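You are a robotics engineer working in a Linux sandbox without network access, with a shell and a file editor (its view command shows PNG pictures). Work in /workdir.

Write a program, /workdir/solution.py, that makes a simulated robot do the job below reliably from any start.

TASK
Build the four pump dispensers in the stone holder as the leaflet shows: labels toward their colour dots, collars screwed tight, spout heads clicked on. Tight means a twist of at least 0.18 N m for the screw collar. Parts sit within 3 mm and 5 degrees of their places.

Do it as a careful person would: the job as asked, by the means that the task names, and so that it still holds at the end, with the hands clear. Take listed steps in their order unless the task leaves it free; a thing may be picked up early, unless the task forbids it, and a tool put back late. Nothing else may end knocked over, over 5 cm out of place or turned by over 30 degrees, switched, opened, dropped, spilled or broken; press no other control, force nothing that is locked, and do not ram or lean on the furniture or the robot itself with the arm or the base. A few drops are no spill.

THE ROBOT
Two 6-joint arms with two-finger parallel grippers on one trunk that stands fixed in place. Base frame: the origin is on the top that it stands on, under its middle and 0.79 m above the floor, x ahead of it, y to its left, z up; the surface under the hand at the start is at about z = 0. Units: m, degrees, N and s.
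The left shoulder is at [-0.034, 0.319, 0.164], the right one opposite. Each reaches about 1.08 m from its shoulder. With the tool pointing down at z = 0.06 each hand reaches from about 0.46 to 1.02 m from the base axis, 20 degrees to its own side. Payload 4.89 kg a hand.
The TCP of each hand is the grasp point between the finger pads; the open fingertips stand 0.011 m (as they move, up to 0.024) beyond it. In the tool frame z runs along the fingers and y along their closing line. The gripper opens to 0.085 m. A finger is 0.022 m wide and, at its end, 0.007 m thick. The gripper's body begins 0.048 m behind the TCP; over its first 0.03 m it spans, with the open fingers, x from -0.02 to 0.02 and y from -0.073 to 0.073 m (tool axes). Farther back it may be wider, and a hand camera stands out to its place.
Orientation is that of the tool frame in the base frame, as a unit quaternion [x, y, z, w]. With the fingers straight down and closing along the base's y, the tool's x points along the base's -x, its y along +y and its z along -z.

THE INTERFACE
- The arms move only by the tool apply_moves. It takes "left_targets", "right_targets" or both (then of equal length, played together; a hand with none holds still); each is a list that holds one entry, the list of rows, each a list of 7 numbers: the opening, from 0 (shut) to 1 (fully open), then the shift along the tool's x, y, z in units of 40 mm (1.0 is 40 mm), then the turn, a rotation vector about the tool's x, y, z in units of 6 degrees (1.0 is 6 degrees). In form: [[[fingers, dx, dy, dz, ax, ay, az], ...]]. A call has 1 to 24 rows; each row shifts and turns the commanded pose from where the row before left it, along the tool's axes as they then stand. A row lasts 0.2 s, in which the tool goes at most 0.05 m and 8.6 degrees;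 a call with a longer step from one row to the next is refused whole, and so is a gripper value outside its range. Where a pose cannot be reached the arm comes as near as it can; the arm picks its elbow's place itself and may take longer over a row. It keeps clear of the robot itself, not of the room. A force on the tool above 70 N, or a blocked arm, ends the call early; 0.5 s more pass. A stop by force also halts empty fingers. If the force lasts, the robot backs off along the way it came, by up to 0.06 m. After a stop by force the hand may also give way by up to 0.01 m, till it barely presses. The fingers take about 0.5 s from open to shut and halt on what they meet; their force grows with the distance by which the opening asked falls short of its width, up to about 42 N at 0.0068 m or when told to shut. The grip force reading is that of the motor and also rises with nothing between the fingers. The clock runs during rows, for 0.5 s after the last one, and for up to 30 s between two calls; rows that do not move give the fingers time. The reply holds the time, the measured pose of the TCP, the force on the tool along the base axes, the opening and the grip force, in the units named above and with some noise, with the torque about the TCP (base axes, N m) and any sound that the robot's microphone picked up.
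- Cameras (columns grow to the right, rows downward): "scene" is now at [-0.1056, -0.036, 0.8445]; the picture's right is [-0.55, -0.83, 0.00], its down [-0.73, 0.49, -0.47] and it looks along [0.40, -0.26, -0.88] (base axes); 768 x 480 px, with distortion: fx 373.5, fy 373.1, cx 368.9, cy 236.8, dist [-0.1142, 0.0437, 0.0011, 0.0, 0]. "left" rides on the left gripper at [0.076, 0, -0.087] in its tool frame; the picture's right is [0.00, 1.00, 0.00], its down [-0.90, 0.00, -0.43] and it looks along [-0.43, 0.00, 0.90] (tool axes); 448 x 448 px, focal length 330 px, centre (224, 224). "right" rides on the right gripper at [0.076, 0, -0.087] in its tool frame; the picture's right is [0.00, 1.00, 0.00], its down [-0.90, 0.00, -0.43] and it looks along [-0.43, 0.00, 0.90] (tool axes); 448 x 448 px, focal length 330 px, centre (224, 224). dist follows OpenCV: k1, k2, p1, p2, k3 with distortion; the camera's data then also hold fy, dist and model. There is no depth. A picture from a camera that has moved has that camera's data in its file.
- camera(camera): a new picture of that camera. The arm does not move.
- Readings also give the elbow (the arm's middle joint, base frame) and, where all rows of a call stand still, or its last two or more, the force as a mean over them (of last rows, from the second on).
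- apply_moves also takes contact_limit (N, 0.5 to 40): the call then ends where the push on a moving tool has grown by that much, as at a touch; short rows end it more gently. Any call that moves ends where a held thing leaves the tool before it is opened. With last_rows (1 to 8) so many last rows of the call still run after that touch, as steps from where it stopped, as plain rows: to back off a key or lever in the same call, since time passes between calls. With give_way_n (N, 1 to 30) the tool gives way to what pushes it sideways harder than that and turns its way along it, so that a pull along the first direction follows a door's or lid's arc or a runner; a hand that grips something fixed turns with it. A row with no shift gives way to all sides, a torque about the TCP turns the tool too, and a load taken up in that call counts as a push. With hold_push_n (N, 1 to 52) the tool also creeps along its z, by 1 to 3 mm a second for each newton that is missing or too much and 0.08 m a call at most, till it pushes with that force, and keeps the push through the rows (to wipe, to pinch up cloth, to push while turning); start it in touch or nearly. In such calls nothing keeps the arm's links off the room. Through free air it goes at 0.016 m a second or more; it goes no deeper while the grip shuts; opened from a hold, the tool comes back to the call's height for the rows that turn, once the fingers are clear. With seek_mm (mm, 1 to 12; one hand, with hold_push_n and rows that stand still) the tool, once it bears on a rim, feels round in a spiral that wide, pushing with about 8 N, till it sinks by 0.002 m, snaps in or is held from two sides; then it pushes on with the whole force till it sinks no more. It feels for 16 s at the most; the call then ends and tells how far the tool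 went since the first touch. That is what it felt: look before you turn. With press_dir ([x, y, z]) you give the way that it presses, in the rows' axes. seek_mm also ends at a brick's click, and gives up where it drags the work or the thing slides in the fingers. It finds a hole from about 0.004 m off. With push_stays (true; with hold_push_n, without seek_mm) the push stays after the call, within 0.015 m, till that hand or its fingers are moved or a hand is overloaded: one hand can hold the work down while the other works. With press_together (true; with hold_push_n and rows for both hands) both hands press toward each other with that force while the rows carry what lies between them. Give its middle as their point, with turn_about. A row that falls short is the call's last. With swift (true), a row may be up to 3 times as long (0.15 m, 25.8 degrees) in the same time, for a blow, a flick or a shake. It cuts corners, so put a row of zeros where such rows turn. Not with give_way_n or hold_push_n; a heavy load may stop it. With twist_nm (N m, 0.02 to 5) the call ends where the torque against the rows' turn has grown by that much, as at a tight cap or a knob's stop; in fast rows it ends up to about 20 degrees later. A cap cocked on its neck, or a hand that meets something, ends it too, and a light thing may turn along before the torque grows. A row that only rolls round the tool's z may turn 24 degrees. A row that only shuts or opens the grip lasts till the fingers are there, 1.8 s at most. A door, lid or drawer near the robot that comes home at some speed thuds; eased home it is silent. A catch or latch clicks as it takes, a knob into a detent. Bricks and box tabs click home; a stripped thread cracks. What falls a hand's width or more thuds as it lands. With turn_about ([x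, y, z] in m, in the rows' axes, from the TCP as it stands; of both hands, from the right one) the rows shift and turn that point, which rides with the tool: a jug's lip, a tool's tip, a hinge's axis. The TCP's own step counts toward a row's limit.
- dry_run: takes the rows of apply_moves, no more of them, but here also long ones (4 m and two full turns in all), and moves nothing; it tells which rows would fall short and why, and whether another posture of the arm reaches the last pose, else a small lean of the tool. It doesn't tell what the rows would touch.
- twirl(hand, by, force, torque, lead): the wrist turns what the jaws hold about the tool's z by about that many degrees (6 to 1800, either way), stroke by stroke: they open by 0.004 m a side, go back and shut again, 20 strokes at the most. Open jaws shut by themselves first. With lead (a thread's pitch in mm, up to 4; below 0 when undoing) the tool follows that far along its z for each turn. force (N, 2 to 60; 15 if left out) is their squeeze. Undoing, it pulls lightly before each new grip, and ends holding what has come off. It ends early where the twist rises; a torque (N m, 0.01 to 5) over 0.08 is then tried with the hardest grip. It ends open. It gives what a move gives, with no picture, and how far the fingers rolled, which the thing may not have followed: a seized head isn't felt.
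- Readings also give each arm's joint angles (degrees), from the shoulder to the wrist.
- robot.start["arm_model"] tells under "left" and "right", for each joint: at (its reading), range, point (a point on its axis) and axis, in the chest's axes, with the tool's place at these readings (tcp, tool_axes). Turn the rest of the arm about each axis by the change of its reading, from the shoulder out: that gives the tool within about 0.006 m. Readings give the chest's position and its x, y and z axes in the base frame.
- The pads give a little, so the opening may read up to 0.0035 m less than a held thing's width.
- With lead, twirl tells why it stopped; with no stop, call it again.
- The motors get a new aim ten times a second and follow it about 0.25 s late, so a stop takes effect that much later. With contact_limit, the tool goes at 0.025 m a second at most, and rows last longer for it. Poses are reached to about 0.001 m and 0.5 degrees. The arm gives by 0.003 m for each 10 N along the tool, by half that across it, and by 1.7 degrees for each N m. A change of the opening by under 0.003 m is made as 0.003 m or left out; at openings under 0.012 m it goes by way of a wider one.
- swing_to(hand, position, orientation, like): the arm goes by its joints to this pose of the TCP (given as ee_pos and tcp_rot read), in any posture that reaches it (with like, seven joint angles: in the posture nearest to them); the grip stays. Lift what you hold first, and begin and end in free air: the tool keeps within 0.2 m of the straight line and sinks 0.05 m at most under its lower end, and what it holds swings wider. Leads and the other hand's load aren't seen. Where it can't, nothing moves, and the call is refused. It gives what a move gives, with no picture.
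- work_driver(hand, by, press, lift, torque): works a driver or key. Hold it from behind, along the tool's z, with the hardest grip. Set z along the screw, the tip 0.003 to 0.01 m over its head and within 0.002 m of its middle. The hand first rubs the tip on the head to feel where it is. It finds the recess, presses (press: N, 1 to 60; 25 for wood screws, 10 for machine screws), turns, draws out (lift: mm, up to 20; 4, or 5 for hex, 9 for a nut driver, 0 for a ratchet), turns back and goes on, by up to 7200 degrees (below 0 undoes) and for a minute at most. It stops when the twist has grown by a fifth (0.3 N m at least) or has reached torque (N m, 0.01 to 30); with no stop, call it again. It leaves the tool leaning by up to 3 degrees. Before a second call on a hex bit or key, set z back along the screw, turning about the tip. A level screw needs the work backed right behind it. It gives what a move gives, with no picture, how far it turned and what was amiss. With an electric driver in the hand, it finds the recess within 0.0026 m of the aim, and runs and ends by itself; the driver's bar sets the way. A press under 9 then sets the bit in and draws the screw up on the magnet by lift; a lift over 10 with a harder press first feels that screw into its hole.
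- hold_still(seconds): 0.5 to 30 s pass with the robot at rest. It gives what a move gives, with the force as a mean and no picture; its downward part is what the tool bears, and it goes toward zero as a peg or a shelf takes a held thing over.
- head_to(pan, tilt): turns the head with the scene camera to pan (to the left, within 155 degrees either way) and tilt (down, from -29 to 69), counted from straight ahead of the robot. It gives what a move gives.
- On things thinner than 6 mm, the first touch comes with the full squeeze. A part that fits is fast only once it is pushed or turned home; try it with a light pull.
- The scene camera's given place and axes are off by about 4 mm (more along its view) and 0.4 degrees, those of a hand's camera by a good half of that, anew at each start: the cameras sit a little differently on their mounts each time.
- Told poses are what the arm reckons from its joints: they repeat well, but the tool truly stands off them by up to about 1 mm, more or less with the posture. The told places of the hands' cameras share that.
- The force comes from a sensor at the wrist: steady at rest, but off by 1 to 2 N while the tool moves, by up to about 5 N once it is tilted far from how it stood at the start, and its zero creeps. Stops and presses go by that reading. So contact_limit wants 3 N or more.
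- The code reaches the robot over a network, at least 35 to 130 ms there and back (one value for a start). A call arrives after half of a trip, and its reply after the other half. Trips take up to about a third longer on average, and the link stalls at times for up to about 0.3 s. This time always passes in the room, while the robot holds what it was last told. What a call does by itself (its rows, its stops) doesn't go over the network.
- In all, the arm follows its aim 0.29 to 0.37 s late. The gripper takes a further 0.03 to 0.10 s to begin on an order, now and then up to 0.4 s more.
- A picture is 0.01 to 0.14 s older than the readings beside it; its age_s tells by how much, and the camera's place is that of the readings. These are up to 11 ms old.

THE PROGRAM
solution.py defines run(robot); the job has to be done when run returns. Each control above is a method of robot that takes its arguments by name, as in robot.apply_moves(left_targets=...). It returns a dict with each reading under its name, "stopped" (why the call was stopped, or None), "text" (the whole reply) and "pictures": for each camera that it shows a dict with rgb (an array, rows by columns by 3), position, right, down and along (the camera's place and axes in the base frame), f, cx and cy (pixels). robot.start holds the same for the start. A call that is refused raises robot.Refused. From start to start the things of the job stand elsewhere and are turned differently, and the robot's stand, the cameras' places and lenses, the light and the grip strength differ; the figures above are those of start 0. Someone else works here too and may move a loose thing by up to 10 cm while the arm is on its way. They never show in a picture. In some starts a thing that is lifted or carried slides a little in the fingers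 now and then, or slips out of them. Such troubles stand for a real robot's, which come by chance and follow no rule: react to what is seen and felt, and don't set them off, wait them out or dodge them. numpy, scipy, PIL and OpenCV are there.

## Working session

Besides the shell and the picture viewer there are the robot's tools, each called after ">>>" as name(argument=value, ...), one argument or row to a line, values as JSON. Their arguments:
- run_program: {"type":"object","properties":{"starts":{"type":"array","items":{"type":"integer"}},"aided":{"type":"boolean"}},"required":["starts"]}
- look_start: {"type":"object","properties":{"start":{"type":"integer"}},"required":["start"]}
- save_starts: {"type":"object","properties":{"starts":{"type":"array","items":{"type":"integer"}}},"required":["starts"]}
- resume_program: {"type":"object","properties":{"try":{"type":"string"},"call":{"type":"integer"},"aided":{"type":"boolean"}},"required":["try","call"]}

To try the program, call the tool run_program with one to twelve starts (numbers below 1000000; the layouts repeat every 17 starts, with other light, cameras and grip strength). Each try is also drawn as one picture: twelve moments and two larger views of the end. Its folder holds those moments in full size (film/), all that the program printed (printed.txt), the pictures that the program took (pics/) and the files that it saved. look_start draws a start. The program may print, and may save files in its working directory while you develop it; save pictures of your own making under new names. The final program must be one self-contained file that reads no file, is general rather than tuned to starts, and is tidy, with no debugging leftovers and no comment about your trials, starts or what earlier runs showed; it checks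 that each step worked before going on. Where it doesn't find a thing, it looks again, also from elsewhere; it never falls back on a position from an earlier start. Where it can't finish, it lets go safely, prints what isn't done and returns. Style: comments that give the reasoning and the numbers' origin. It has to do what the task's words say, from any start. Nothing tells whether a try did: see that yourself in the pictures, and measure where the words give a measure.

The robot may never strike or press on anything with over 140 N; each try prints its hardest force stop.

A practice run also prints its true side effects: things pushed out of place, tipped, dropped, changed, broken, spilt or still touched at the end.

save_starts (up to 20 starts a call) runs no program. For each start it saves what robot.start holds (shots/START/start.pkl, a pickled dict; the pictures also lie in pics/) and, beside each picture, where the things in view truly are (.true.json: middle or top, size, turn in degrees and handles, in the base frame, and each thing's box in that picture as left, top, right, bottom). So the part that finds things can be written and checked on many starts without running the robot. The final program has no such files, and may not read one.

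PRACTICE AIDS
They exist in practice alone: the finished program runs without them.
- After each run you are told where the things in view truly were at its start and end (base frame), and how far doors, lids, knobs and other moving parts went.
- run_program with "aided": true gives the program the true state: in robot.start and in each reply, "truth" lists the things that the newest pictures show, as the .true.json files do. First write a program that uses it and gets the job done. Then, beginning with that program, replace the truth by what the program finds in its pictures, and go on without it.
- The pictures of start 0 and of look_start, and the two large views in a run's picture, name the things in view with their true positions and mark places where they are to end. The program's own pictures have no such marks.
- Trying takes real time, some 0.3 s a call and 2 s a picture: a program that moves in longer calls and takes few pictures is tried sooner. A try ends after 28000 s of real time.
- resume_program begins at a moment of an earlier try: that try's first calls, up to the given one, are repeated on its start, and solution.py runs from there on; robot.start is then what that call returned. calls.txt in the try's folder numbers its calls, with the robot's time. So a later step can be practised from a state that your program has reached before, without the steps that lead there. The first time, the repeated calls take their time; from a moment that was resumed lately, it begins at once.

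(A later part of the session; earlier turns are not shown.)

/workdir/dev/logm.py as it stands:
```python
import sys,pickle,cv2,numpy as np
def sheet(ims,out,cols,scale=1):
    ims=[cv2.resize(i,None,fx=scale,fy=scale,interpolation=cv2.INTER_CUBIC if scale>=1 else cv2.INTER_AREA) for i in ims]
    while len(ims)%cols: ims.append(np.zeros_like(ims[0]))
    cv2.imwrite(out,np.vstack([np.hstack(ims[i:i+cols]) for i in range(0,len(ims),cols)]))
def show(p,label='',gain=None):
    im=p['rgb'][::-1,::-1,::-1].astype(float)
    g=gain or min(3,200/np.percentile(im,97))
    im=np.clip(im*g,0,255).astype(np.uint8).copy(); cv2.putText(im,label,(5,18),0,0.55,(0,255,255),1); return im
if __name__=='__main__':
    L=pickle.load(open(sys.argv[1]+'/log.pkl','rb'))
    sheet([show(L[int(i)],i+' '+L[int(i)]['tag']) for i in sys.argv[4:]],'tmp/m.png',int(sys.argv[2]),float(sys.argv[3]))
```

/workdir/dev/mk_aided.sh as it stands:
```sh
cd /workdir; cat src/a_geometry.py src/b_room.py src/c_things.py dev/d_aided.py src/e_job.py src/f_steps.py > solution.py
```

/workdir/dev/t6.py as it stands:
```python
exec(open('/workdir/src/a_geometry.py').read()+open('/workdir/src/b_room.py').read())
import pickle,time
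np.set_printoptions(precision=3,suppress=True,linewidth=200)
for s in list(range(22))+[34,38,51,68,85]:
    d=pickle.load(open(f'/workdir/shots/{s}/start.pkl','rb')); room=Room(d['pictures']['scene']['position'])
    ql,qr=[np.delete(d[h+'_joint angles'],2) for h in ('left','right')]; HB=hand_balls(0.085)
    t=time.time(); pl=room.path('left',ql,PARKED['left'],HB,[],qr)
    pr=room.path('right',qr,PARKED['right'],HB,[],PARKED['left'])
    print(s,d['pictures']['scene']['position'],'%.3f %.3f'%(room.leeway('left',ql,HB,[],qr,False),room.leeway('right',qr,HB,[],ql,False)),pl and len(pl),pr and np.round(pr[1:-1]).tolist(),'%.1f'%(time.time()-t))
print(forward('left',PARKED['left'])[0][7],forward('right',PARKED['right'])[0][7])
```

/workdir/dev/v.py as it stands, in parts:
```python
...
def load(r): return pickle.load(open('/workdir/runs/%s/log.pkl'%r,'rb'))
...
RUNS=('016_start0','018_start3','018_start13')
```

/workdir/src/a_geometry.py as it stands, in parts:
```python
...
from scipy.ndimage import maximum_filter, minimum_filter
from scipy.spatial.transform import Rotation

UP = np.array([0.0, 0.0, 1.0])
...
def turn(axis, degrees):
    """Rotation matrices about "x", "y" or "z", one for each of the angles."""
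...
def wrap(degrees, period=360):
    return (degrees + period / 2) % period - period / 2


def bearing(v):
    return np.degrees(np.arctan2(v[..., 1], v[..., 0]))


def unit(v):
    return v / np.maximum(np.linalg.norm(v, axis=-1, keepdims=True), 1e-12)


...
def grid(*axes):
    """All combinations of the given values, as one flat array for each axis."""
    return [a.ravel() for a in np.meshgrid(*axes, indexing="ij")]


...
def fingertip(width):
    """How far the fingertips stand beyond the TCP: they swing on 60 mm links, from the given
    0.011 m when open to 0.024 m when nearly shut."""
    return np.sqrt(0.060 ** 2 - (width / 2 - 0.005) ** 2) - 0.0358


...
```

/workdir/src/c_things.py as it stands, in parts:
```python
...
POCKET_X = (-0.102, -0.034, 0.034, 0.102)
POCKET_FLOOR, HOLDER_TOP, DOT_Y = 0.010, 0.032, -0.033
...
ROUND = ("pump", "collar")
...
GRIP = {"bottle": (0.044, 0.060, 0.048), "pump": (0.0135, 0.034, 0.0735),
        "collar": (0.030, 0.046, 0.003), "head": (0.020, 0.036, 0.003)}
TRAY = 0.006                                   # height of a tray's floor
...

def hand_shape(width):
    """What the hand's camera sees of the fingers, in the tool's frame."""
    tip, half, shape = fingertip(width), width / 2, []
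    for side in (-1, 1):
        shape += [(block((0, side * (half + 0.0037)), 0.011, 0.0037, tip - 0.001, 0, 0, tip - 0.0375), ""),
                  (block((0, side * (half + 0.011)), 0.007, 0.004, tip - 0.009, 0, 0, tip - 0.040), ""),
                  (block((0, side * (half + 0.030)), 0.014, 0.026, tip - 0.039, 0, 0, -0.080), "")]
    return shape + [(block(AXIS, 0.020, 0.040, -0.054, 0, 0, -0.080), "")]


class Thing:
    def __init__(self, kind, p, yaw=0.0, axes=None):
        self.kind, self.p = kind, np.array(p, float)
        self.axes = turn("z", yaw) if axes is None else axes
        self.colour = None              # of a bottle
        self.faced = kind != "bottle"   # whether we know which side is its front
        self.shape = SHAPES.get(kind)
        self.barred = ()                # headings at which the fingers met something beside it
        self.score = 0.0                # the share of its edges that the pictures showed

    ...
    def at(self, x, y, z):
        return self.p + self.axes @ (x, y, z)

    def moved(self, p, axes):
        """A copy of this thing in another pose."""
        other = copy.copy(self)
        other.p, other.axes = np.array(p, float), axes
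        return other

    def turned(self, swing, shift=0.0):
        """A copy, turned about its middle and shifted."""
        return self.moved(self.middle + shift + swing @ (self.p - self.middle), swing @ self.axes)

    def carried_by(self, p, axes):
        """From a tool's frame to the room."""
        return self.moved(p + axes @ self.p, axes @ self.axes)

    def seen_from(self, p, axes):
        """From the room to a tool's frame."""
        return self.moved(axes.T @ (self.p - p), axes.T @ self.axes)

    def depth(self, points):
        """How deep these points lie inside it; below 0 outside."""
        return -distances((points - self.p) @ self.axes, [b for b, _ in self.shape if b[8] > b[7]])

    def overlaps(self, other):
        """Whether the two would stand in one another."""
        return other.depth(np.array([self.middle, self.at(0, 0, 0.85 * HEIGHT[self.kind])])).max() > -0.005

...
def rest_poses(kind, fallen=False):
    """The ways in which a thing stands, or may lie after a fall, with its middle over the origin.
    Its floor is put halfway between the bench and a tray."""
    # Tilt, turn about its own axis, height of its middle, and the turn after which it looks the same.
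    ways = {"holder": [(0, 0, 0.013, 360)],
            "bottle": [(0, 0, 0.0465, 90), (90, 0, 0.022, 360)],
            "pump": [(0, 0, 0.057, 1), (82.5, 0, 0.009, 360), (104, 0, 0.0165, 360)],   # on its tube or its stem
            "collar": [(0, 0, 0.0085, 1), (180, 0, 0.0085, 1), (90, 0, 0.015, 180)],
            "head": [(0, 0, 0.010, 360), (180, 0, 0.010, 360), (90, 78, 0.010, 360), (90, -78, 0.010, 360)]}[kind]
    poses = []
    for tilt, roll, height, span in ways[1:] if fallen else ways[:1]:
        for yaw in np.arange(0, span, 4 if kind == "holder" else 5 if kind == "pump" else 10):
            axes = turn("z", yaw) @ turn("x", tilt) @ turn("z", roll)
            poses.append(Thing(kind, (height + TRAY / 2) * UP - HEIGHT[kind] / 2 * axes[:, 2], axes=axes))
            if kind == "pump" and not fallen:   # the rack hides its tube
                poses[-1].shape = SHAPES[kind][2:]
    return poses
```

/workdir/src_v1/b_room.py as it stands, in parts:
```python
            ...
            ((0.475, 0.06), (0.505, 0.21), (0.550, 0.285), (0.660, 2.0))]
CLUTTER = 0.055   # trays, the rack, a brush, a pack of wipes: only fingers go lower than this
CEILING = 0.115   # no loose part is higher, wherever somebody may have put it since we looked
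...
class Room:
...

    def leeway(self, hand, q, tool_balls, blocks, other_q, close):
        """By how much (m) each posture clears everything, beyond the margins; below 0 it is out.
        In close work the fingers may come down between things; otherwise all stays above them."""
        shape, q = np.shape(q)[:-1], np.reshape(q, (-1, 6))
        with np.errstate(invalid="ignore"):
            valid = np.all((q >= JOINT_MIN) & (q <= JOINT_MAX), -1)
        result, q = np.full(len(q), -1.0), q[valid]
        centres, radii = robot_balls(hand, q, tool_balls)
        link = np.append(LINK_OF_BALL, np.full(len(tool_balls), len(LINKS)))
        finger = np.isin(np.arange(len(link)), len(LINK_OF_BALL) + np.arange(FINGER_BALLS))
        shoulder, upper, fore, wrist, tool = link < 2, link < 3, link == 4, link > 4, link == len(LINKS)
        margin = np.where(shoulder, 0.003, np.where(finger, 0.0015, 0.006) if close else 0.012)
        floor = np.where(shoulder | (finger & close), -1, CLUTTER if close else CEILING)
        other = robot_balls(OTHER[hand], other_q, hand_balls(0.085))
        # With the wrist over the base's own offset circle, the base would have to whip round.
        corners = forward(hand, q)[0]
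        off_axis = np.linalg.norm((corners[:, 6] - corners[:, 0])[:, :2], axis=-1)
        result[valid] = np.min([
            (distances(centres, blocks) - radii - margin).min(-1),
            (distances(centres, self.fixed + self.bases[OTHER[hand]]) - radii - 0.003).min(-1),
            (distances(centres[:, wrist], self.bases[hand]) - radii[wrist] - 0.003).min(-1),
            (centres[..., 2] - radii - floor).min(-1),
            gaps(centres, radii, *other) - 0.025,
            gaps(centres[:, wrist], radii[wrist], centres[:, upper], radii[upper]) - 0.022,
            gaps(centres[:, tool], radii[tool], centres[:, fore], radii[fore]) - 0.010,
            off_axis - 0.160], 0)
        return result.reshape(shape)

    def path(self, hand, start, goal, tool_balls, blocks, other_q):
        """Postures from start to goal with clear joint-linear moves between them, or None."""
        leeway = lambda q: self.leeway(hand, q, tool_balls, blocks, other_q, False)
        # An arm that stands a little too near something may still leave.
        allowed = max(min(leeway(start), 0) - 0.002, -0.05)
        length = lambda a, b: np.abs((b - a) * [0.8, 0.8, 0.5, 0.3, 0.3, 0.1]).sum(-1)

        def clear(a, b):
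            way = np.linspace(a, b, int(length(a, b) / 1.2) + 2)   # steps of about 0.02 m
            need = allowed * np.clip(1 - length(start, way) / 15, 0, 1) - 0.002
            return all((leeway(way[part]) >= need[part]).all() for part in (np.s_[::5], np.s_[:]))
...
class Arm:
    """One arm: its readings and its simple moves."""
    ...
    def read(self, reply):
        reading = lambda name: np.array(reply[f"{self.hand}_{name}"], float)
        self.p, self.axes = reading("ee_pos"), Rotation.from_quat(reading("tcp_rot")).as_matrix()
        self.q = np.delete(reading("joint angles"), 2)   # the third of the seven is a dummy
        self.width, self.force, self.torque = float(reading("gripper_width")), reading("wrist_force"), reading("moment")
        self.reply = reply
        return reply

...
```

```bash
cd /workdir; cat tmp/t8.py; cat tmp/t6.py; ls runs; cat dev/layouts.py
```

```text
import sys; sys.path.insert(0,'dev')
from v import *
def rack(T):
    P=[t.p for t in T if t.kind=='pump' and t.p[2]<0.012]
    if not P: return []
    r=Thing('rack',(0.305,P[0][1],0)); r.shape=[(block(AXIS,0.128,0.015,0.048,0,0,0),'')]; return [r]
rng=np.random.default_rng(0)
for r in sys.argv[1:]:
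    L=load(r); M={h:calibrate([d for d in L if d['hand']==h and d['width']>0.084][1])[:2] for h in ('left','right')}
    S=[mkpic(d,M['left']) for d in L[2:6]]; T=[]
    for d in L[2:6]: T+=[t for t in truth(d) if not any(np.linalg.norm(t.p-o.p)<0.005 for o in T)]
    H=[t for t in T if t.kind=='holder'][0]
    dots=[hue(np.vstack([colours_at(np.array([H.at(x+a,DOT_Y+b,HOLDER_TOP) for a in(-.002,0,.002) for b in (-.002,0,.002)]),H,p,[])[0] for p in S])) for x in POCKET_X]
    for t in T:
        if t.kind=='bottle':
            read_bottle(t,S,[o for o in T if o is not t]); print(r,'bottle',t.paleness,t.faced,np.linalg.norm(t.colour-np.array(dots),axis=1))
    for i,d in enumerate(L):
        if d['tag']=='pick' and d['width']>0.084:
            T=truth(d)+truth(L[i+1]); c=[t for t in T if t.kind!='holder']
            if not c: continue
            t=min(c,key=lambda t:np.linalg.norm((t.p-d['tcp'])[:2])); 
            if np.linalg.norm((t.p-d['tcp'])[:2])>0.03: continue
            O=[o for o in truth(d) if np.linalg.norm(o.p-t.p)>0.003]+rack(T)
            g=t.turned(turn('z',rng.normal()*3),np.append(rng.normal(size=2)*0.002,0.003-t.p[2] if t.kind!='pump' else 0))
            if t.kind=='pump': g.shape=g.shape[2:]
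            P=[mkpic(e,M[d['hand']]) for e in L[i:i+2]]; s=''
            for n in (1,2):
                g=measure(g,P[:n],O)
                if g is None: s+=' NONE'; break
                s+=' | %s %.1f drop %.1f sc %.2f'%((g.p-t.p)*1e3,wrap(g.yaw-t.yaw),g.drop*1e3,shown_share(g,P[n-1],O))
            print(r,i,t.kind,s)
        if d['tag']=='place' and d['load'] and L[i-1]['tag']=='pick':
            k,p,a=d['load']; ld=Thing(k,p,axes=a); pic=mkpic(d,M[d['hand']]); t0=time.time(); s=in_hand(ld,pic)
            tt=[t.seen_from(d['tcp'],d['axes']) for t in truth(d) if t.kind==k and np.linalg.norm(t.middle-d['tcp'])<0.08]
            print('      in hand',i,k,s and ((s.p-p)*1e3,Rotation.from_matrix(s.axes@a.T).as_rotvec(degrees=True),round(s.score,2)),'true',[(t.p-p)*1e3 for t in tt],'%.1fs'%(time.time()-t0))
import sys; sys.path.insert(0,'dev')
from v import *
for r in sys.argv[1:]:
    L=load(r); M=calibrate(L[2])[:2]; P=[mkpic(d,M) for d in L[2:6]]; T=[t for d in L[2:6] for t in truth(d)]
    slab=Thing('rack',(0.3,0,0)); slab.shape=[(block(AXIS,2,2,0.049),'')]
    O=[]
    for kind in ('holder',)+STEPS:
        t0=time.time()
        F=search(rest_poses(kind),P,O,(0.10,-0.72),(0.50,0.32),1+2 if kind=='holder' else 4+3)
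        s=''
        for f in F:
            t=min([t for t in T if t.kind==kind],key=lambda t:np.linalg.norm(t.p-f.p)); e=(f.p-t.p)*1e3
            s+='\n     %.2f %.2f '%(f.score,f.coarse)+(str(e)+' %.0f'%wrap(f.yaw-t.yaw,{'holder':180,'bottle':90,'head':360}.get(kind,1e-9)) if np.linalg.norm(e)<10 else 'FALSE %s'%f.p)
        print(r,kind,'%.1fs'%(time.time()-t0),s)
        O+=F[:1 if kind=='holder' else 4]
002_start1
004_start12
005_start12
006_start12
007_start12
008_start12
009_start12
010_start12
011_start12
012_start12
013_start14
014_start14
015_start12
016_start0
017_start0
018_start13
018_start3
import json,glob,pickle,numpy as np
def things(s):
    out=[]
    for f in sorted(glob.glob(f'shots/{s}/pics/*.true.json')):
        for t in json.load(open(f))['things']:
            if not any(o['name']==t['name'] and o['centre']==t['centre'] for o in out): out.append(t)
    return out
if __name__=='__main__':
  for s in range(17):
    T=things(s); d=pickle.load(open(f'shots/{s}/start.pkl','rb'))
    print('==',s,'R q',d['right_joint angles'],'L',d['left_ee_pos'], 'head',[v for k,v in d.items() if 'head' in k])
    for n,k in [('stone holder','H'),('square bottle','B'),('dip tube pump','P'),('screw collar','C'),('spout head','S')]:
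        print(' ',k,' '.join('(%.3f,%.3f,%.0f%s)'%(t['centre'][0],t['centre'][1],t['yaw'],'' if t['foot_top_z'][0]<0.003 else 't') for t in T if t['name']==n))
    o=set(t['name'] for t in T)-{'stone holder','square bottle','dip tube pump','screw collar','spout head'}
    if o: print(o)
```

View /workdir/start0/pics/000_scene.png

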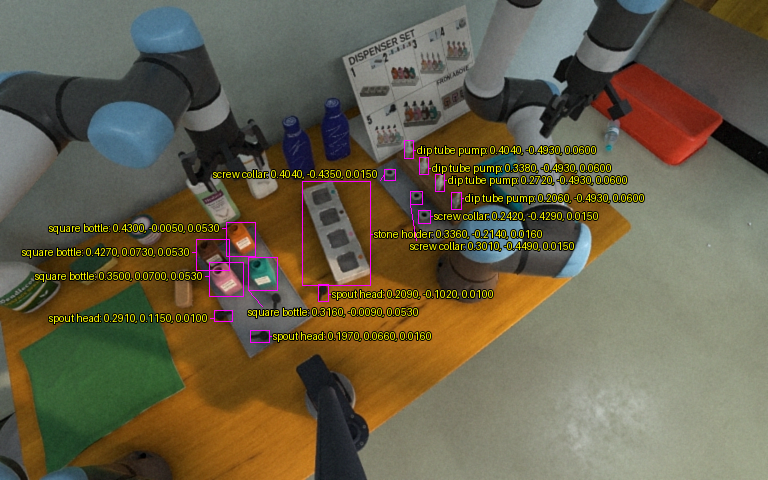

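```bash
cd /workdir; cat > tmp/top.py <<'E'
import sys,pickle,cv2,numpy as np,json,glob
sys.path.insert(0,'dev')
from logm import sheet
ims=[]
for s in range(17):
    d=pickle.load(open(f'shots/{s}/start.pkl','rb'))['pictures']['scene']
    j=json.load(open(glob.glob(f'shots/{s}/pics/*scene.json')[0]))
    X,Y=np.meshgrid(np.linspace(0.6,0.0,180),np.linspace(0.5,-0.85,405),indexing='ij')
    P=np.stack([X,Y,0*X],-1)-d['position']
    V=P@np.array([d['right'],d['down'],d['along']]).T
    K=np.array([[d['f'],0,d['cx']],[0,d.get('fy',d['f']),d['cy']],[0,0,1]])
    uv=cv2.projectPoints(V.reshape(-1,3),np.zeros(3),np.zeros(3),K,np.array(d.get('dist',[0]*5),float))[0].reshape(180,405,2).astype(np.float32)
    im=cv2.remap(d['rgb'][...,::-1],uv,None,cv2.INTER_CUBIC).astype(float)
    im=np.clip(im*min(3,220/np.percentile(im,97)),0,255).astype(np.uint8).copy()
    cv2.putText(im,str(s),(3,14),0,0.5,(0,255,255),1); ims.append(im)
sheet(ims,'tmp/m.png',3,1.3)
E
python3 tmp/top.py
```

```text
(no output)
```

View /workdir/tmp/m.png

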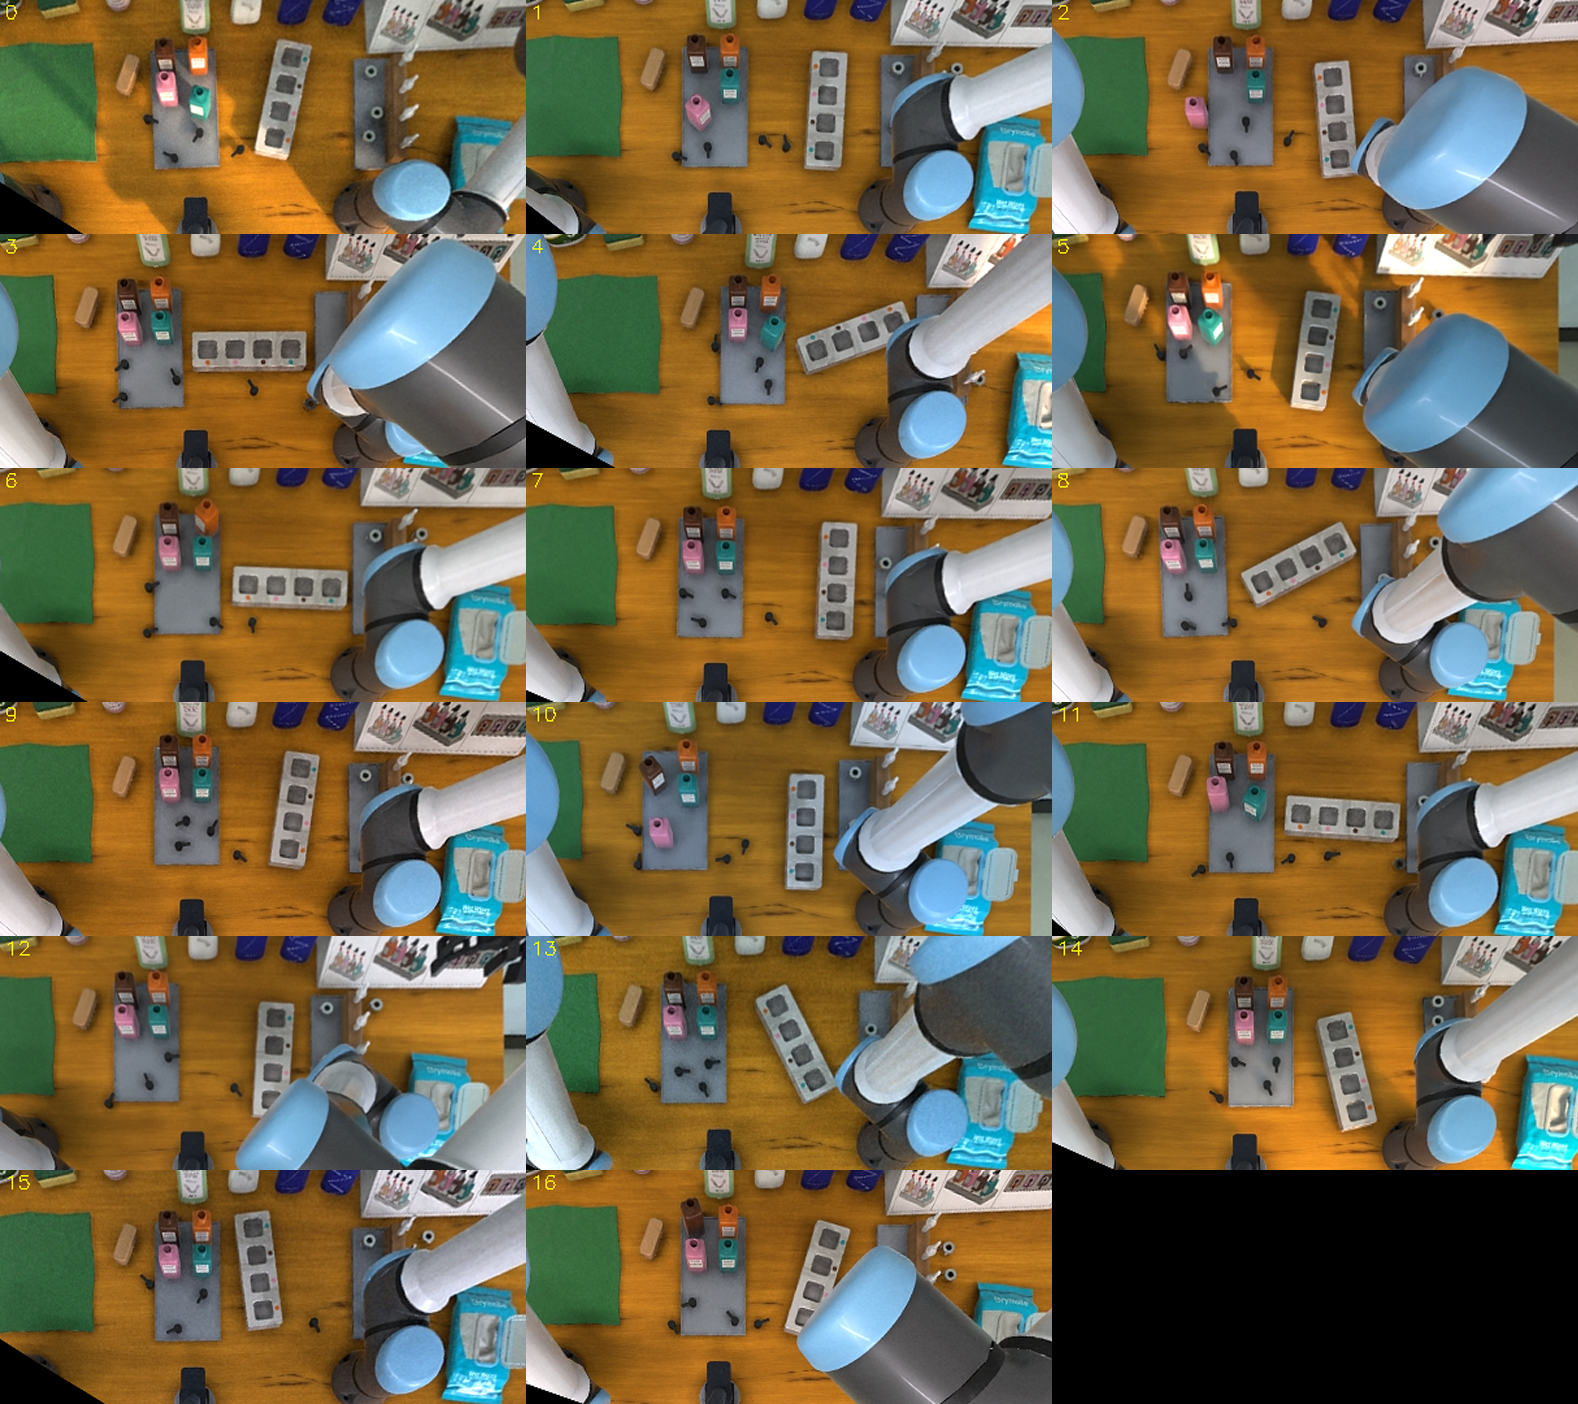

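```bash
cd /workdir; rm -rf src_v2; cp -r src src_v2; python3 - <<'E'
import re
def sub(path, a, b, n=1):
    s=open(path).read(); assert s.count(a)>=1, (path,a); open(path,'w').write(s.replace(a,b) if n==0 else s.replace(a,b,n))
sub('src/a_geometry.py','from scipy.spatial.transform import Rotation','from scipy.optimize import linear_sum_assignment\nfrom scipy.spatial.transform import Rotation')
B='src/b_room.py'
sub(B,'CLUTTER = 0.055   # trays','RIM = 0.016       # clears the rim of a tray\nCLUTTER = 0.055   # trays')
sub(B,'''blocks, other_q, close):
        """By how much (m) each posture clears everything, beyond the margins; below 0 it is out.
        In close work the fingers may come down between things; otherwise all stays above them."""
        shape, q = np.shape(q)[:-1], np.reshape(q, (-1, 6))''','''blocks, other_q, level=CEILING):
        """By how much (m) each posture clears everything, beyond the margins; below 0 it is out.
        All stays above the level; in close work, under the ceiling, the fingers may go lower."""
        shape, q, close = np.shape(q)[:-1], np.reshape(q, (-1, 6)), level < CEILING''')
sub(B,'-1, CLUTTER if close else CEILING)','-1, level)')
sub(B,'blocks, other_q, False)','blocks, other_q)')
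C='src/c_things.py'
sub(C,'''        self.colour = None              # of a bottle
''','''        self.pocket = None              # of a part that is in the holder, or is to go there
        self.colour = None              # of a bottle
''')
sub(C,'"holder": [(0, 0, 0.013, 360)]','"holder": [(0, 0, 0.013, 180)]')
E
cat > src/d_eyes.py <<'E'


# ---------------------------------------------------------------------------------------------
# Seeing. A part is found and measured by laying the edges of its shape over those of pictures.
# ---------------------------------------------------------------------------------------------
CAMERA_PLACE = np.array([0.076, 0.0, -0.087])                              # as given, tool frame
CAMERA_AXES = turn("y", -25.5) @ np.array([[0, -1, 0], [1, 0, 0], [0, 0, 1.0]])   # right, down, along
SURE = 0.5          # a thing is there if this share of its edges is; clutter gives up to about 0.45
CLEAR_EDGE = 0.06   # change of brightness per pixel, as a share of it, that counts as a full edge
# Spots on each thing that are dark or pale in any light: holes, black and white plastic, stone.
TONES = {"holder": ("pale", [(x, y, HOLDER_TOP) for x in (-0.068, 0, 0.068) for y in (-0.03, 0.03)]),
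         "bottle": ("dark", [(0, 0, 0.093)]), "pump": ("pale", [(0, 0, 0.072), (0, 0, 0.095)]),
         "collar": ("dark", [(0, 0, 0.015)]), "head": ("dark", [(0, 0, 0.012), (0, -0.022, 0.016)])}
SIGHT = np.append([0.0015, 0.003, 0.005, 0.008], np.arange(0.012, 0.16, 0.005))   # steps along a ray


def shape_edges(shape, eye):
    """Points on the edges of a shape as seen from the eye, and the edges' directions."""
    points, directions = [], []
    for solid, shown in shape:
        around, outward, loop = outline(solid)
        bottom, top = solid[7:]
        facing = ((eye - around) * outward).sum(1) > 0
        for letter, z, part in (("t", top, np.s_[:]), ("b", bottom, np.s_[:]), ("o", top, facing != (eye[2] > top))):
            if letter in shown:
                points.append(around[part] + z * UP)
                directions.append(np.cross(UP, outward[part]))
        if "s" in shown and facing.any():
            off = wrap(bearing(loop - eye[:2]) - bearing(solid[:2] - eye[:2]))
            heights = np.arange(bottom + 0.001, top - 0.0005, 0.001)
            for x, y in loop[[off.argmin(), off.argmax()]]:
                points.append([x, y, 0] + np.outer(heights, UP))
                directions.append(np.tile(UP, (len(heights), 1)))
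    return np.vstack(points), np.vstack(directions)


class View:
    """What a hand's camera has in sight from p; hand lists the fingers and their load."""

    def __init__(self, data, p, axes, hand):
        self.f, self.centre, self.size = data["f"], np.array([data["cx"], data["cy"]]), len(data["rgb"])
        self.p, self.axes, self.hand = p, axes, hand

    def project(self, points):
        v = (points - self.p) @ self.axes
        return self.centre - 0.5 + self.f * v[..., :2] / np.maximum(v[..., 2:], 0.01)

    def pixels(self, points):
        """Rows and columns; what lies outside the picture comes to its border, which is not free."""
        pixels = np.rint(self.project(points)).clip(0, self.size - 1).astype(int)
        return pixels[..., 1], pixels[..., 0]

    def faces(self, thing):
        """Whether the thing is in the picture or near its border."""
        return abs(self.project(thing.middle) - self.centre).max() < 0.75 * self.size

    def shows(self, points, things, framed=True):
        """Which of the points lie in the picture with none of the things in front of them."""
        pixels = self.project(points)
        shown = ((pixels > 4) & (pixels < self.size - 5)).all(-1) | (not framed)
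        sight = unit(self.p - points)
        for thing in things:
            if shown.any():
                ray = points[shown, None] + SIGHT[:, None] * sight[shown, None]
                shown[shown] = thing.depth(ray).max(-1) < 0.0002
        return shown

    @functools.cached_property
    def free(self):
        """Where the camera sees past the hand, worked out for squares of four pixels."""
        v, u = grid(*[np.arange(2.0, self.size, 4)] * 2)
        rays = unit(np.column_stack([u - self.centre[0], v - self.centre[1], 0 * u + self.f])) @ self.axes.T
        return self.shows(self.p + 0.19 * rays, self.hand).reshape(self.size // 4, -1).repeat(4, 0).repeat(4, 1)

    def edges(self, thing, others, spacing=2.0, framed=True):
        """The thing's edge points in sight, about so many pixels apart, and their normals in
        the picture."""
        points, directions = shape_edges(thing.shape, (self.p - thing.p) @ thing.axes)
        points, directions = thing.p + points @ thing.axes.T, directions @ thing.axes.T
        pixels = self.project(points)
        steps = np.minimum(np.linalg.norm(np.diff(pixels, axis=0), axis=1), spacing)
        keep = np.diff(np.append(0, np.cumsum(steps)) // spacing, prepend=-1) > 0
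        keep[keep] = self.shows(points[keep], [thing] + near(thing, others), framed)
        along = unit(self.project(points[keep] + 0.0001 * directions[keep]) - pixels[keep])
        return points[keep], along[:, ::-1] * [1, -1]


class Picture(View):
    def __init__(self, data, p, axes, hand):
        super().__init__(data, p, axes, hand)
        self.rgb = data["rgb"].astype(np.float32)
        smooth = cv2.GaussianBlur(self.rgb, (0, 0), 0.7)
        self.slopes = [cv2.Scharr(smooth, -1, *d, scale=1 / 32) for d in ((1, 0), (0, 1))]
        # Edges are judged against the brightness around them; the added share keeps grain out.
        self.level = cv2.GaussianBlur(self.rgb.mean(-1), (0, 0), 3) + 0.25 * np.median(self.rgb.mean(-1)) + 4
        self.maps = {}

    @functools.cached_property
    def tones(self):
        """Where the picture is dark and where it is pale, against the brightness of the bench."""
        smooth = cv2.blur(self.rgb, (3, 3))
        most, least = smooth.max(-1), smooth.min(-1)
        bench = np.median(most[self.free])
        return {"dark": minimum_filter(most, 5) < 0.65 * bench,
                "pale": maximum_filter((least > 0.6 * bench) & (least > 0.65 * most), 5)}

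    @staticmethod
    def sample(image, pixels, smooth=cv2.INTER_LINEAR):
        flat = pixels.reshape(len(pixels), -1, 2).astype(np.float32)
        values = cv2.remap(image, flat, None, smooth, borderMode=cv2.BORDER_REPLICATE)
        return values.reshape(pixels.shape[:-1] + image.shape[2:])

    @staticmethod
    def strength(dx, dy, nx, ny):
        """How strongly the colours change along a normal, and along it only."""
        size = lambda v: np.sqrt((v * v).mean(-1))
        return size(dx * nx + dy * ny) - 0.7 * size(dx * ny - dy * nx)

    def edge_maps(self, slack):
        """For eight directions, how clear an edge there is within so many pixels."""
        if slack not in self.maps:
            angles = np.arange(8, dtype=np.float32) * np.pi / 8
            maps = np.array([self.strength(*self.slopes, np.cos(a), np.sin(a)) / self.level for a in angles])
            maps = maximum_filter(np.clip(maps / CLEAR_EDGE, 0, 1), (1, 2 * slack + 1, 2 * slack + 1))
            self.maps[slack] = maps - 0.5 * np.roll(maps, 4, 0)   # print has edges every way
        return self.maps[slack]

    def nearest_edges(self, points, normals, reach):
        """For each point, the offset (pixels) along its normal to the best edge, and how clear it is."""
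        offsets = np.arange(-reach, reach + 0.1, 0.25)
        pixels = self.project(points)
        line = pixels[:, None] + offsets[:, None] * normals[:, None]
        dx, dy = (self.sample(slope, line, cv2.INTER_CUBIC) for slope in self.slopes)
        strength = self.strength(dx, dy, normals[:, None, :1], normals[:, None, 1:])
        strength = strength / self.sample(self.level, pixels)[:, None] / CLEAR_EDGE
        before, here, after = strength[:, :-2], strength[:, 1:-1], strength[:, 2:]
        peaks = np.where((here >= before) & (here > after), np.maximum(here, 0), 0)
        best = np.arange(len(points)), (np.sqrt(peaks) * (1 - 0.6 * (offsets[1:-1] / reach) ** 2)).argmax(1)
        bend = np.maximum(2 * here[best] - before[best] - after[best], 1e-6)
        between = np.clip(0.5 * (after[best] - before[best]) / bend, -0.5, 0.5)
        return offsets[1:-1][best[1]] + 0.25 * between, np.minimum(peaks[best], 1)

    def share_of(self, thing, others):
        """The share of the thing's edges that the picture shows where they should be."""
        points, normals = self.edges(thing, others + self.hand)
        if len(points) < 12:
            return 0.0
        offsets, clear = self.nearest_edges(points, normals, 2.5)
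        return np.mean(clear * (abs(offsets) < 1.25))

    def colours_at(self, points, thing, others):
        """The colours of those points on a thing that are in sight."""
        return self.rgb[self.pixels(points[self.shows(points, [thing] + near(thing, others) + self.hand)])]


def near(thing, others):
    """Those of the others that are near enough to hide some of the thing."""
    span = lambda t: 0.14 if t.kind in ("holder", "rack", "hand") else 0.07
    return [t for t in others if np.linalg.norm((t.p - thing.p)[:2]) < span(t) + span(thing)]


def fit(thing, pictures, others, spread, frame=np.eye(3), pivot=None, reaches=(3, 2.5, 2, 1.5, 1.5)):
    """The thing, moved till its edges lie on those in the pictures. spread tells how far off it
    may be: three shifts (m) and three turns (degrees) along the frame's axes. An edge is looked
    for within reach (pixels), which narrows from round to round."""
    spread = np.append(spread[:3], np.radians(spread[3:]))
    pivot = thing.middle if pivot is None else pivot
    change, first = np.zeros(6), thing
    for reach in reaches:
        slopes, offsets, weights = [], [], []
        for picture in pictures:
            points, normals = picture.edges(thing, others + picture.hand)
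            if len(points):
                offset, clear = picture.nearest_edges(points, normals, reach)
                arms = points - pivot - frame @ change[:3]
                moves = [np.broadcast_to(a, arms.shape) for a in frame.T] + [np.cross(a, arms) for a in frame.T]
                shifts = picture.project(points + 1e-5 * np.array(moves)) - picture.project(points)
                slopes.append((shifts * normals).sum(-1).T / 1e-5)
                offsets.append(offset)
                weights.append(clear)
        if sum(map(len, offsets)) < 12:
            return None
        slopes, offsets, clear = np.vstack(slopes) * spread, np.concatenate(offsets), np.concatenate(weights)
        step, prior = np.zeros(6), change / np.maximum(spread, 1e-9)
        for _ in range(6):   # neighbouring points err alike: four of them weigh as one of 0.5 pixels
            weight = clear / (1 + ((offsets - slopes @ step) / (0.4 * reach)) ** 2) ** 2
            step = np.linalg.solve(slopes.T * weight @ slopes + np.eye(6), slopes.T @ (weight * offsets) - prior)
        change = change + step * spread
        swing = Rotation.from_rotvec(frame @ change[3:]).as_matrix()
        thing = first.moved(pivot + frame @ change[:3] + swing @ (first.p - pivot), swing @ first.axes)
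    thing.score = np.mean(clear * (abs(offsets - slopes @ step) < 1))
    return thing


def match(thing, pictures, others, shifts, slack, held=False):
    """How well the pictures show the thing, give or take slack (m), at each of these shifts from
    where it is; from 0 to 1."""
    found, looked, most = np.zeros(len(shifts)), 0, 12
    for picture in (picture for picture in pictures if picture.faces(thing)):
        blur = int(np.clip(np.rint(slack * picture.f / np.linalg.norm(thing.middle - picture.p) - 0.5), 1, 5))
        points, normals = picture.edges(thing, others + picture.hand * held, 1.5 + blur, framed=False)
        v, u = picture.pixels(points + shifts[:, None])
        shown = picture.free[v, u] | held
        directions = np.rint(bearing(normals) / 22.5).astype(int) % 8
        found += (picture.edge_maps(blur)[directions, v, u] * shown).sum(1)
        looked, most = looked + shown.sum(1), max(most, len(points))
    return found / np.maximum(looked, 0.7 * most)   # a glimpse of a corner is not enough


def has_tones(thing, picture, shifts):
    """Whether the picture shows the thing's place, at each shift, and is as dark or pale there
    as the thing would make it."""
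    tone, spots = TONES[thing.kind]
    if thing.kind == "bottle" and thing.lying:   # its dark hole only shows from above
        return picture.free[picture.pixels(thing.middle + shifts)]
    pixels = [picture.pixels(thing.at(*spot) + shifts) for spot in spots]
    shown, fits = np.array([picture.free[at] for at in pixels]), np.array([picture.tones[tone][at] for at in pixels])
    return (shown.mean(0) > 0.7) & (fits | ~shown).all(0)


def settle_on(thing, pictures, others, height=0.003):
    """The thing, fitted as one that rests on something. Round things keep their yaw."""
    tilt, yaw = 6 * thing.lying, 6 * (thing.lying or thing.kind not in ROUND)
    return fit(thing, [picture for picture in pictures if picture.faces(thing)], others,
               [0.004, 0.004, height * (thing.kind != "holder"), tilt, tilt, yaw], reaches=(5, 3.5, 2.5, 2, 1.5, 1.5))


def search(poses, pictures, others, low, high, count):
    """Up to count things that rest in one of the poses, with their middles between two corners
    of the bench; the clearest first."""
    step = 0.006 if poses[0].kind == "holder" else 0.003
    x, y = grid(np.arange(low[0], high[0], step), np.arange(low[1], high[1], step))
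    places = np.column_stack([x, y, 0 * x])
    cells = (x - low[0]) // 0.07 * 100 + (y - low[1]) // 0.07   # over a cell, a thing looks much the same
    guesses = []
    for pose in poses:
        likely = np.any([has_tones(pose, picture, places) for picture in pictures], 0)
        for cell in np.unique(cells[likely]):
            here = places[likely & (cells == cell)]
            scores = match(pose.turned(shift=here.mean(0)), pictures, others, here - here.mean(0), 0.7 * step)
            for _ in range(2):
                best = here[scores.argmax()]
                guesses.append((scores.max(), pose.turned(shift=best)))
                scores = scores * (np.linalg.norm(here - best, axis=1) > 0.02)
    tried, found = [], []
    for score, guess in sorted(guesses, key=lambda guess: -guess[0]):
        if score < 0.15 or len(tried) >= 3 * count + 8:
            break
        if sum(np.linalg.norm(guess.middle - t.middle) < 0.012 for t in tried) < 2:
            tried.append(guess)
            seen = settle_on(guess, pictures, others)
            if seen and seen.score > SURE and any(has_tones(seen, picture, np.zeros(3)) for picture in pictures):
                found.append(seen)
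    best = []
    for thing in sorted(found, key=lambda thing: -thing.score):
        if not any(thing.overlaps(t) for t in others + best):
            best.append(thing)
    return best[:count]


def measure(thing, pictures, others):
    """The thing as the pictures show it, if the last of them has it within about 10 mm of where
    it is thought to be; else None. A part in the holder has less play, and a known height."""
    fitted = thing.pocket is not None
    steps = 0.0015 * (np.arange(-3, 4) if fitted else np.arange(-6, 7))
    shifts = np.column_stack(grid(steps, steps, [0.0]))
    turns = [0] if thing.kind in ROUND and not thing.lying else [0, -2, 2] if thing.kind == "holder" else [0, -8, 8]
    guesses = [thing.turned(turn("z", angle)) for angle in turns]
    scores = np.array([match(guess, pictures[-1:], others, shifts, 0.001) for guess in guesses])
    k, i = np.unravel_index((scores - 5 * np.linalg.norm(shifts, axis=1)).argmax(), scores.shape)
    seen = settle_on(guesses[k].turned(shift=shifts[i]), pictures, others, 0 if fitted else 0.003)
    if seen and not fitted and thing.kind != "holder":
        # Pictures tell the distance less well than a known floor does. Pumps hang 3 mm over their tray.
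        floors = np.array([TRAY + 0.003] if thing.kind == "pump" and thing.upright else [0, TRAY])
        drop, sight = floors[abs(floors - seen.floor).argmin()] - seen.floor, seen.middle - pictures[-1].p
        if abs(drop) < 0.007:
            seen = settle_on(seen.turned(shift=sight * drop / sight[2]), pictures, others, 0)
    return seen if seen and pictures[-1].share_of(seen, others) > SURE else None


def in_hand(load, picture):
    """The load, in the tool's frame, as it now sits in the fingers; None if it isn't seen there.
    It may have slid down between the pads, or turned about the line between them."""
    tool = picture.hand[0]
    thing, bare = load.carried_by(tool.p, tool.axes), copy.copy(picture)
    bare.hand = [tool]
    pads = tool.p + pinch_depth(load.kind) * tool.axes[:, 2]
    x, y, down = grid(np.arange(-0.003, 0.0031, 0.001), [-0.001, 0, 0.001], np.arange(-0.006, 0.03, 0.001))
    shifts = np.outer(x, tool.axes[:, 0]) + np.outer(y, tool.axes[:, 1]) - np.outer(down, UP)
    best = -1, None, None
    for angle in np.arange(-24, 25, 3):
        swing = Rotation.from_rotvec(angle * tool.axes[:, 1], degrees=True).as_matrix()
        guess = thing.moved(pads + swing @ (thing.p - pads), swing @ thing.axes)
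        scores = match(guess, [bare], [], shifts, 0.0006, held=True)
        scores = scores - 0.004 * abs(angle) - 15 * np.hypot(x, y) - 0.04 * np.minimum(abs(down) / 0.003, 1)
        if scores.max() > best[0]:
            best = scores.max(), guess, shifts[scores.argmax()]
    _, guess, shift = best
    # Sliding and shifting sideways look much alike: unless it clearly slid, trust the grip's height.
    slid, sight, along = abs(shift[2]) > 0.0025, thing.middle - picture.p, np.cross(tool.axes[:, 1], UP)
    seen = fit(guess.turned(shift=shift if slid else shift - sight * shift[2] / sight[2]), [bare], [],
               [0.0007 if slid else 0.002, 0.001, 0.003 if slid else 0.0004, 0.7, 2, 2 * (load.kind not in ROUND)],
               np.column_stack([along, np.cross(UP, along), UP]), pads + shift)
    return seen.seen_from(tool.p, tool.axes) if seen and seen.score > 0.3 else None


def hue(colours):
    """A colour by its ratios, which light changes little, and only a quarter of its brightness."""
    level = np.log(np.median(colours, 0) + 8)
    return level - 0.75 * level.mean()


def read_dots(holder, pictures, others):
    """Turns the holder's front to the side with the dots, and gives their colours."""
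    readings = []
    for side in (holder, holder.turned(turn("z", 180))):
        patch = np.column_stack(grid([-0.002, 0, 0.002], [-0.002, 0, 0.002], [0])) @ side.axes.T
        colours = [np.vstack([picture.colours_at(side.at(x, DOT_Y, HOLDER_TOP) + patch, side, others) for picture in pictures])
                   for x in POCKET_X]
        if min(map(len, colours)) >= 5:
            hues = np.array([hue(c) for c in colours])
            readings.append((hues.std(0).sum(), side.axes, hues))
    variety, axes, hues = max(readings, key=lambda reading: reading[0], default=(0, None, None))
    if variety < 0.4:   # bare stone is much the same all along
        return None
    holder.axes = axes
    return hues


def read_bottle(bottle, pictures, others):
    """Notes the bottle's colour, and turns its front to the side that bears the label."""
    sides = [bottle.moved(bottle.p, bottle.axes @ turn("z", 90 * k)) for k in range(4)]
    on_label = np.column_stack(grid(np.linspace(-0.012, 0.012, 7), [-0.022], np.linspace(0.037, 0.063, 9)))
    beside = np.column_stack(grid(np.linspace(-0.012, 0.012, 7), [-0.022], [0.024, 0.028, 0.071]))
    shoulder = np.column_stack(grid(np.linspace(-0.014, 0.014, 7), [-0.015, -0.017], [0.0762]))
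    paleness, body = np.full(4, np.nan), []
    for k, side in enumerate(sides):
        ratios = []
        for picture in pictures:
            label, plain, top = (picture.colours_at(side.p + points @ side.axes.T, side, others)
                                 for points in (on_label, beside, shoulder))
            body += list(top)
            turned_to_us = unit(picture.p - side.at(0, -0.022, 0.05)) @ -side.axes[:, 1] > 0.2
            if turned_to_us and len(label) > 0.3 * len(on_label) and len(plain) > 0.3 * len(beside):
                ratios.append(np.percentile(label.min(1), 70) / (np.median(plain.min(1)) + 1))
        paleness[k] = np.median(ratios) if ratios else np.nan
    if len(body) > 10:
        bottle.colour = hue(body)
    # White paper is half as pale again as the palest plastic. Three bare sides tell the fourth.
    if len(body) > 10 and (np.nan_to_num(paleness).max() > 1.35 or np.isnan(paleness).sum() == 1):
        bottle.axes, bottle.faced = sides[np.nan_to_num(paleness, nan=1.35).argmax()].axes, True


class Camera:
    """The camera on a hand."""

    def __init__(self, arm):
        self.arm, self.data = arm, arm.robot.start["pictures"][arm.hand]
        self.place, self.axes, self.score = CAMERA_PLACE, CAMERA_AXES, SURE
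        self.calibrate()

    def calibrate(self):
        """Finds how the camera truly sits on its mount, from a picture of the open fingers. It is
        said to be off by about 2 mm and 0.25 degrees."""
        if self.score > 0.8 or self.arm.width < Arm.FULL - 0.001:
            return
        picture, pads = Picture(self.data, CAMERA_PLACE, CAMERA_AXES, []), Thing("pads", (0, 0, 0))
        shifts = np.column_stack(grid(*[np.arange(-0.008, 0.0081, 0.0007)] * 3))
        pads.p = shifts[match(pads, [picture], [], shifts, 0.0005, held=True).argmax()]
        pads = fit(pads, [picture], [], [0.004] * 3 + [0.35] * 3, pivot=pads.p + CAMERA_PLACE)
        if pads and pads.score > self.score:
            self.place, self.axes, self.score = pads.axes.T @ (CAMERA_PLACE - pads.p), pads.axes.T @ CAMERA_AXES, pads.score

    def view(self, p, axes, kind=View):
        """What it has in sight with the tool in this pose."""
        hand = Thing("hand", p, axes=axes)
        hand.shape = hand_shape(self.arm.width)
        load = [self.arm.load.carried_by(p, axes)] if self.arm.load else []
        return kind(self.data, p + axes @ self.place, axes @ self.axes, [hand] + load)

    def take(self):
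        self.data = self.arm.robot.camera(camera=self.arm.hand)["pictures"][self.arm.hand]
        self.calibrate()
        # The picture's own axes have more digits than the reading of the tool's.
        told = np.column_stack([self.data[name] for name in ("right", "down", "along")])
        return self.view(self.arm.p, Rotation.from_matrix(told @ CAMERA_AXES.T).as_matrix(), Picture)
E
python3 - <<'E'
def sub(path, a, b):
    s=open(path).read(); assert s.count(a)==1, (path,a); open(path,'w').write(s.replace(a,b))
C='/workdir/src/c_things.py'
sub(C,'def turned(self, swing, shift=0.0):','def turned(self, swing=np.eye(3), shift=0.0):')
sub(C,'''def hand_shape(width):''','''@functools.lru_cache(None)
def outline(solid):
    """Points around a block, a millimetre apart or 120 in all, the outward directions there, and
    the closed line that they lie on."""
    x, y, _, _, half_x, half_y, corner, _, _ = solid
    angle = np.radians(np.add.outer([0, 90, 180, 270], np.linspace(0, 90, 10)).ravel())
    centres = np.repeat([[1, 1], [-1, 1], [-1, -1], [1, -1]], 10, 0) * [half_x - corner, half_y - corner]
    loop = centres + corner * np.column_stack([np.cos(angle), np.sin(angle)]) + [x, y]
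    loop, angle = np.vstack([loop, loop[:1]]), np.append(angle, 2 * np.pi)
    length = np.append(0, np.cumsum(np.linalg.norm(np.diff(loop, axis=0), axis=1)))
    count = min(int(length[-1] / 0.001) + 1, 120)
    marks = (np.arange(count) + 0.5) * length[-1] / count
    angle, zero = np.interp(marks, length, angle), np.zeros(count)
    return (np.column_stack([np.interp(marks, length, c) for c in loop.T] + [zero]),
            np.column_stack([np.cos(angle), np.sin(angle), zero]), loop)


def pinch_depth(kind):
    """How far beyond the TCP the pads pinch a part: 6 mm from their tips."""
    return fingertip(GRIP[kind][0]) - 0.006


def hand_shape(width):''')
E
python3 - <<'E'
import pickle
d=pickle.load(open('/workdir/shots/12/start.pkl','rb'))
print({k:(v if k!='rgb' else v.shape) for k,v in d['pictures']['left'].items()}); print(d['left_tcp_rot'],d['left_ee_pos'])
E
```

```text
{'position': array([ 0.3097, -0.0554,  0.4399]), 'right': array([ 0.0017,  1.    , -0.    ]), 'down': array([ 0.9031, -0.0016,  0.4295]), 'along': array([ 4.295e-01, -7.000e-04, -9.031e-01]), 'f': 329.8, 'cx': 224.0, 'cy': 224.0, 'age_s': 0.105, 'rgb': (448, 448, 3)}
[0.0, 1.0, 0.0, 0.0] [0.3848, -0.055, 0.3524]
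```

```bash
cd /workdir; export OMP_NUM_THREADS=1 OPENBLAS_NUM_THREADS=1; cat > tmp/z.py <<'E'
import sys; sys.path.insert(0,'dev')
from v import *
np.set_printoptions(precision=3)
for r in RUNS:
    L=load(r)
    for h in ('left','right'):
        R=[];P=[]
        for d in L:
            if d['hand']!=h: continue
            A=Rotation.from_matrix(np.array([d['right'],d['down'],d['along']]).T@CAMERA_AXES.T).as_matrix()
            R.append(Rotation.from_matrix(d['axes'].T@A).as_rotvec(degrees=True)); P.append((A.T@(d['position']-d['tcp'])-CAMERA_PLACE)*1e3)
        print(r,h,len(R),np.median(R,0),np.std(R,0),np.median(P,0),np.std(P,0))
E
python3 tmp/z.py
```

```text
016_start0 left 63 [-0.023  0.038  0.01 ] [0.073 0.096 0.049] [-0.259  0.407 -0.183] [0.61  0.365 0.188]
016_start0 right 52 [-0.083  0.015 -0.01 ] [0.055 0.084 0.047] [-0.38   0.464 -0.786] [0.438 0.294 0.252]
018_start3 left 84 [-0.012  0.083 -0.02 ] [0.086 0.056 0.055] [-0.178  0.533 -0.145] [0.375 0.257 0.197]
018_start3 right 31 [-0.047  0.084 -0.03 ] [0.079 0.075 0.056] [-0.411  0.471 -0.71 ] [0.362 0.276 0.189]
018_start13 left 65 [-0.03   0.006  0.033] [0.063 0.061 0.049] [-0.785 -0.055 -0.347] [0.307 0.537 0.202]
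018_start13 right 49 [ 0.003 -0.038  0.051] [0.058 0.072 0.044] [-0.127 -0.653 -0.87 ] [0.468 0.253 0.219]
```

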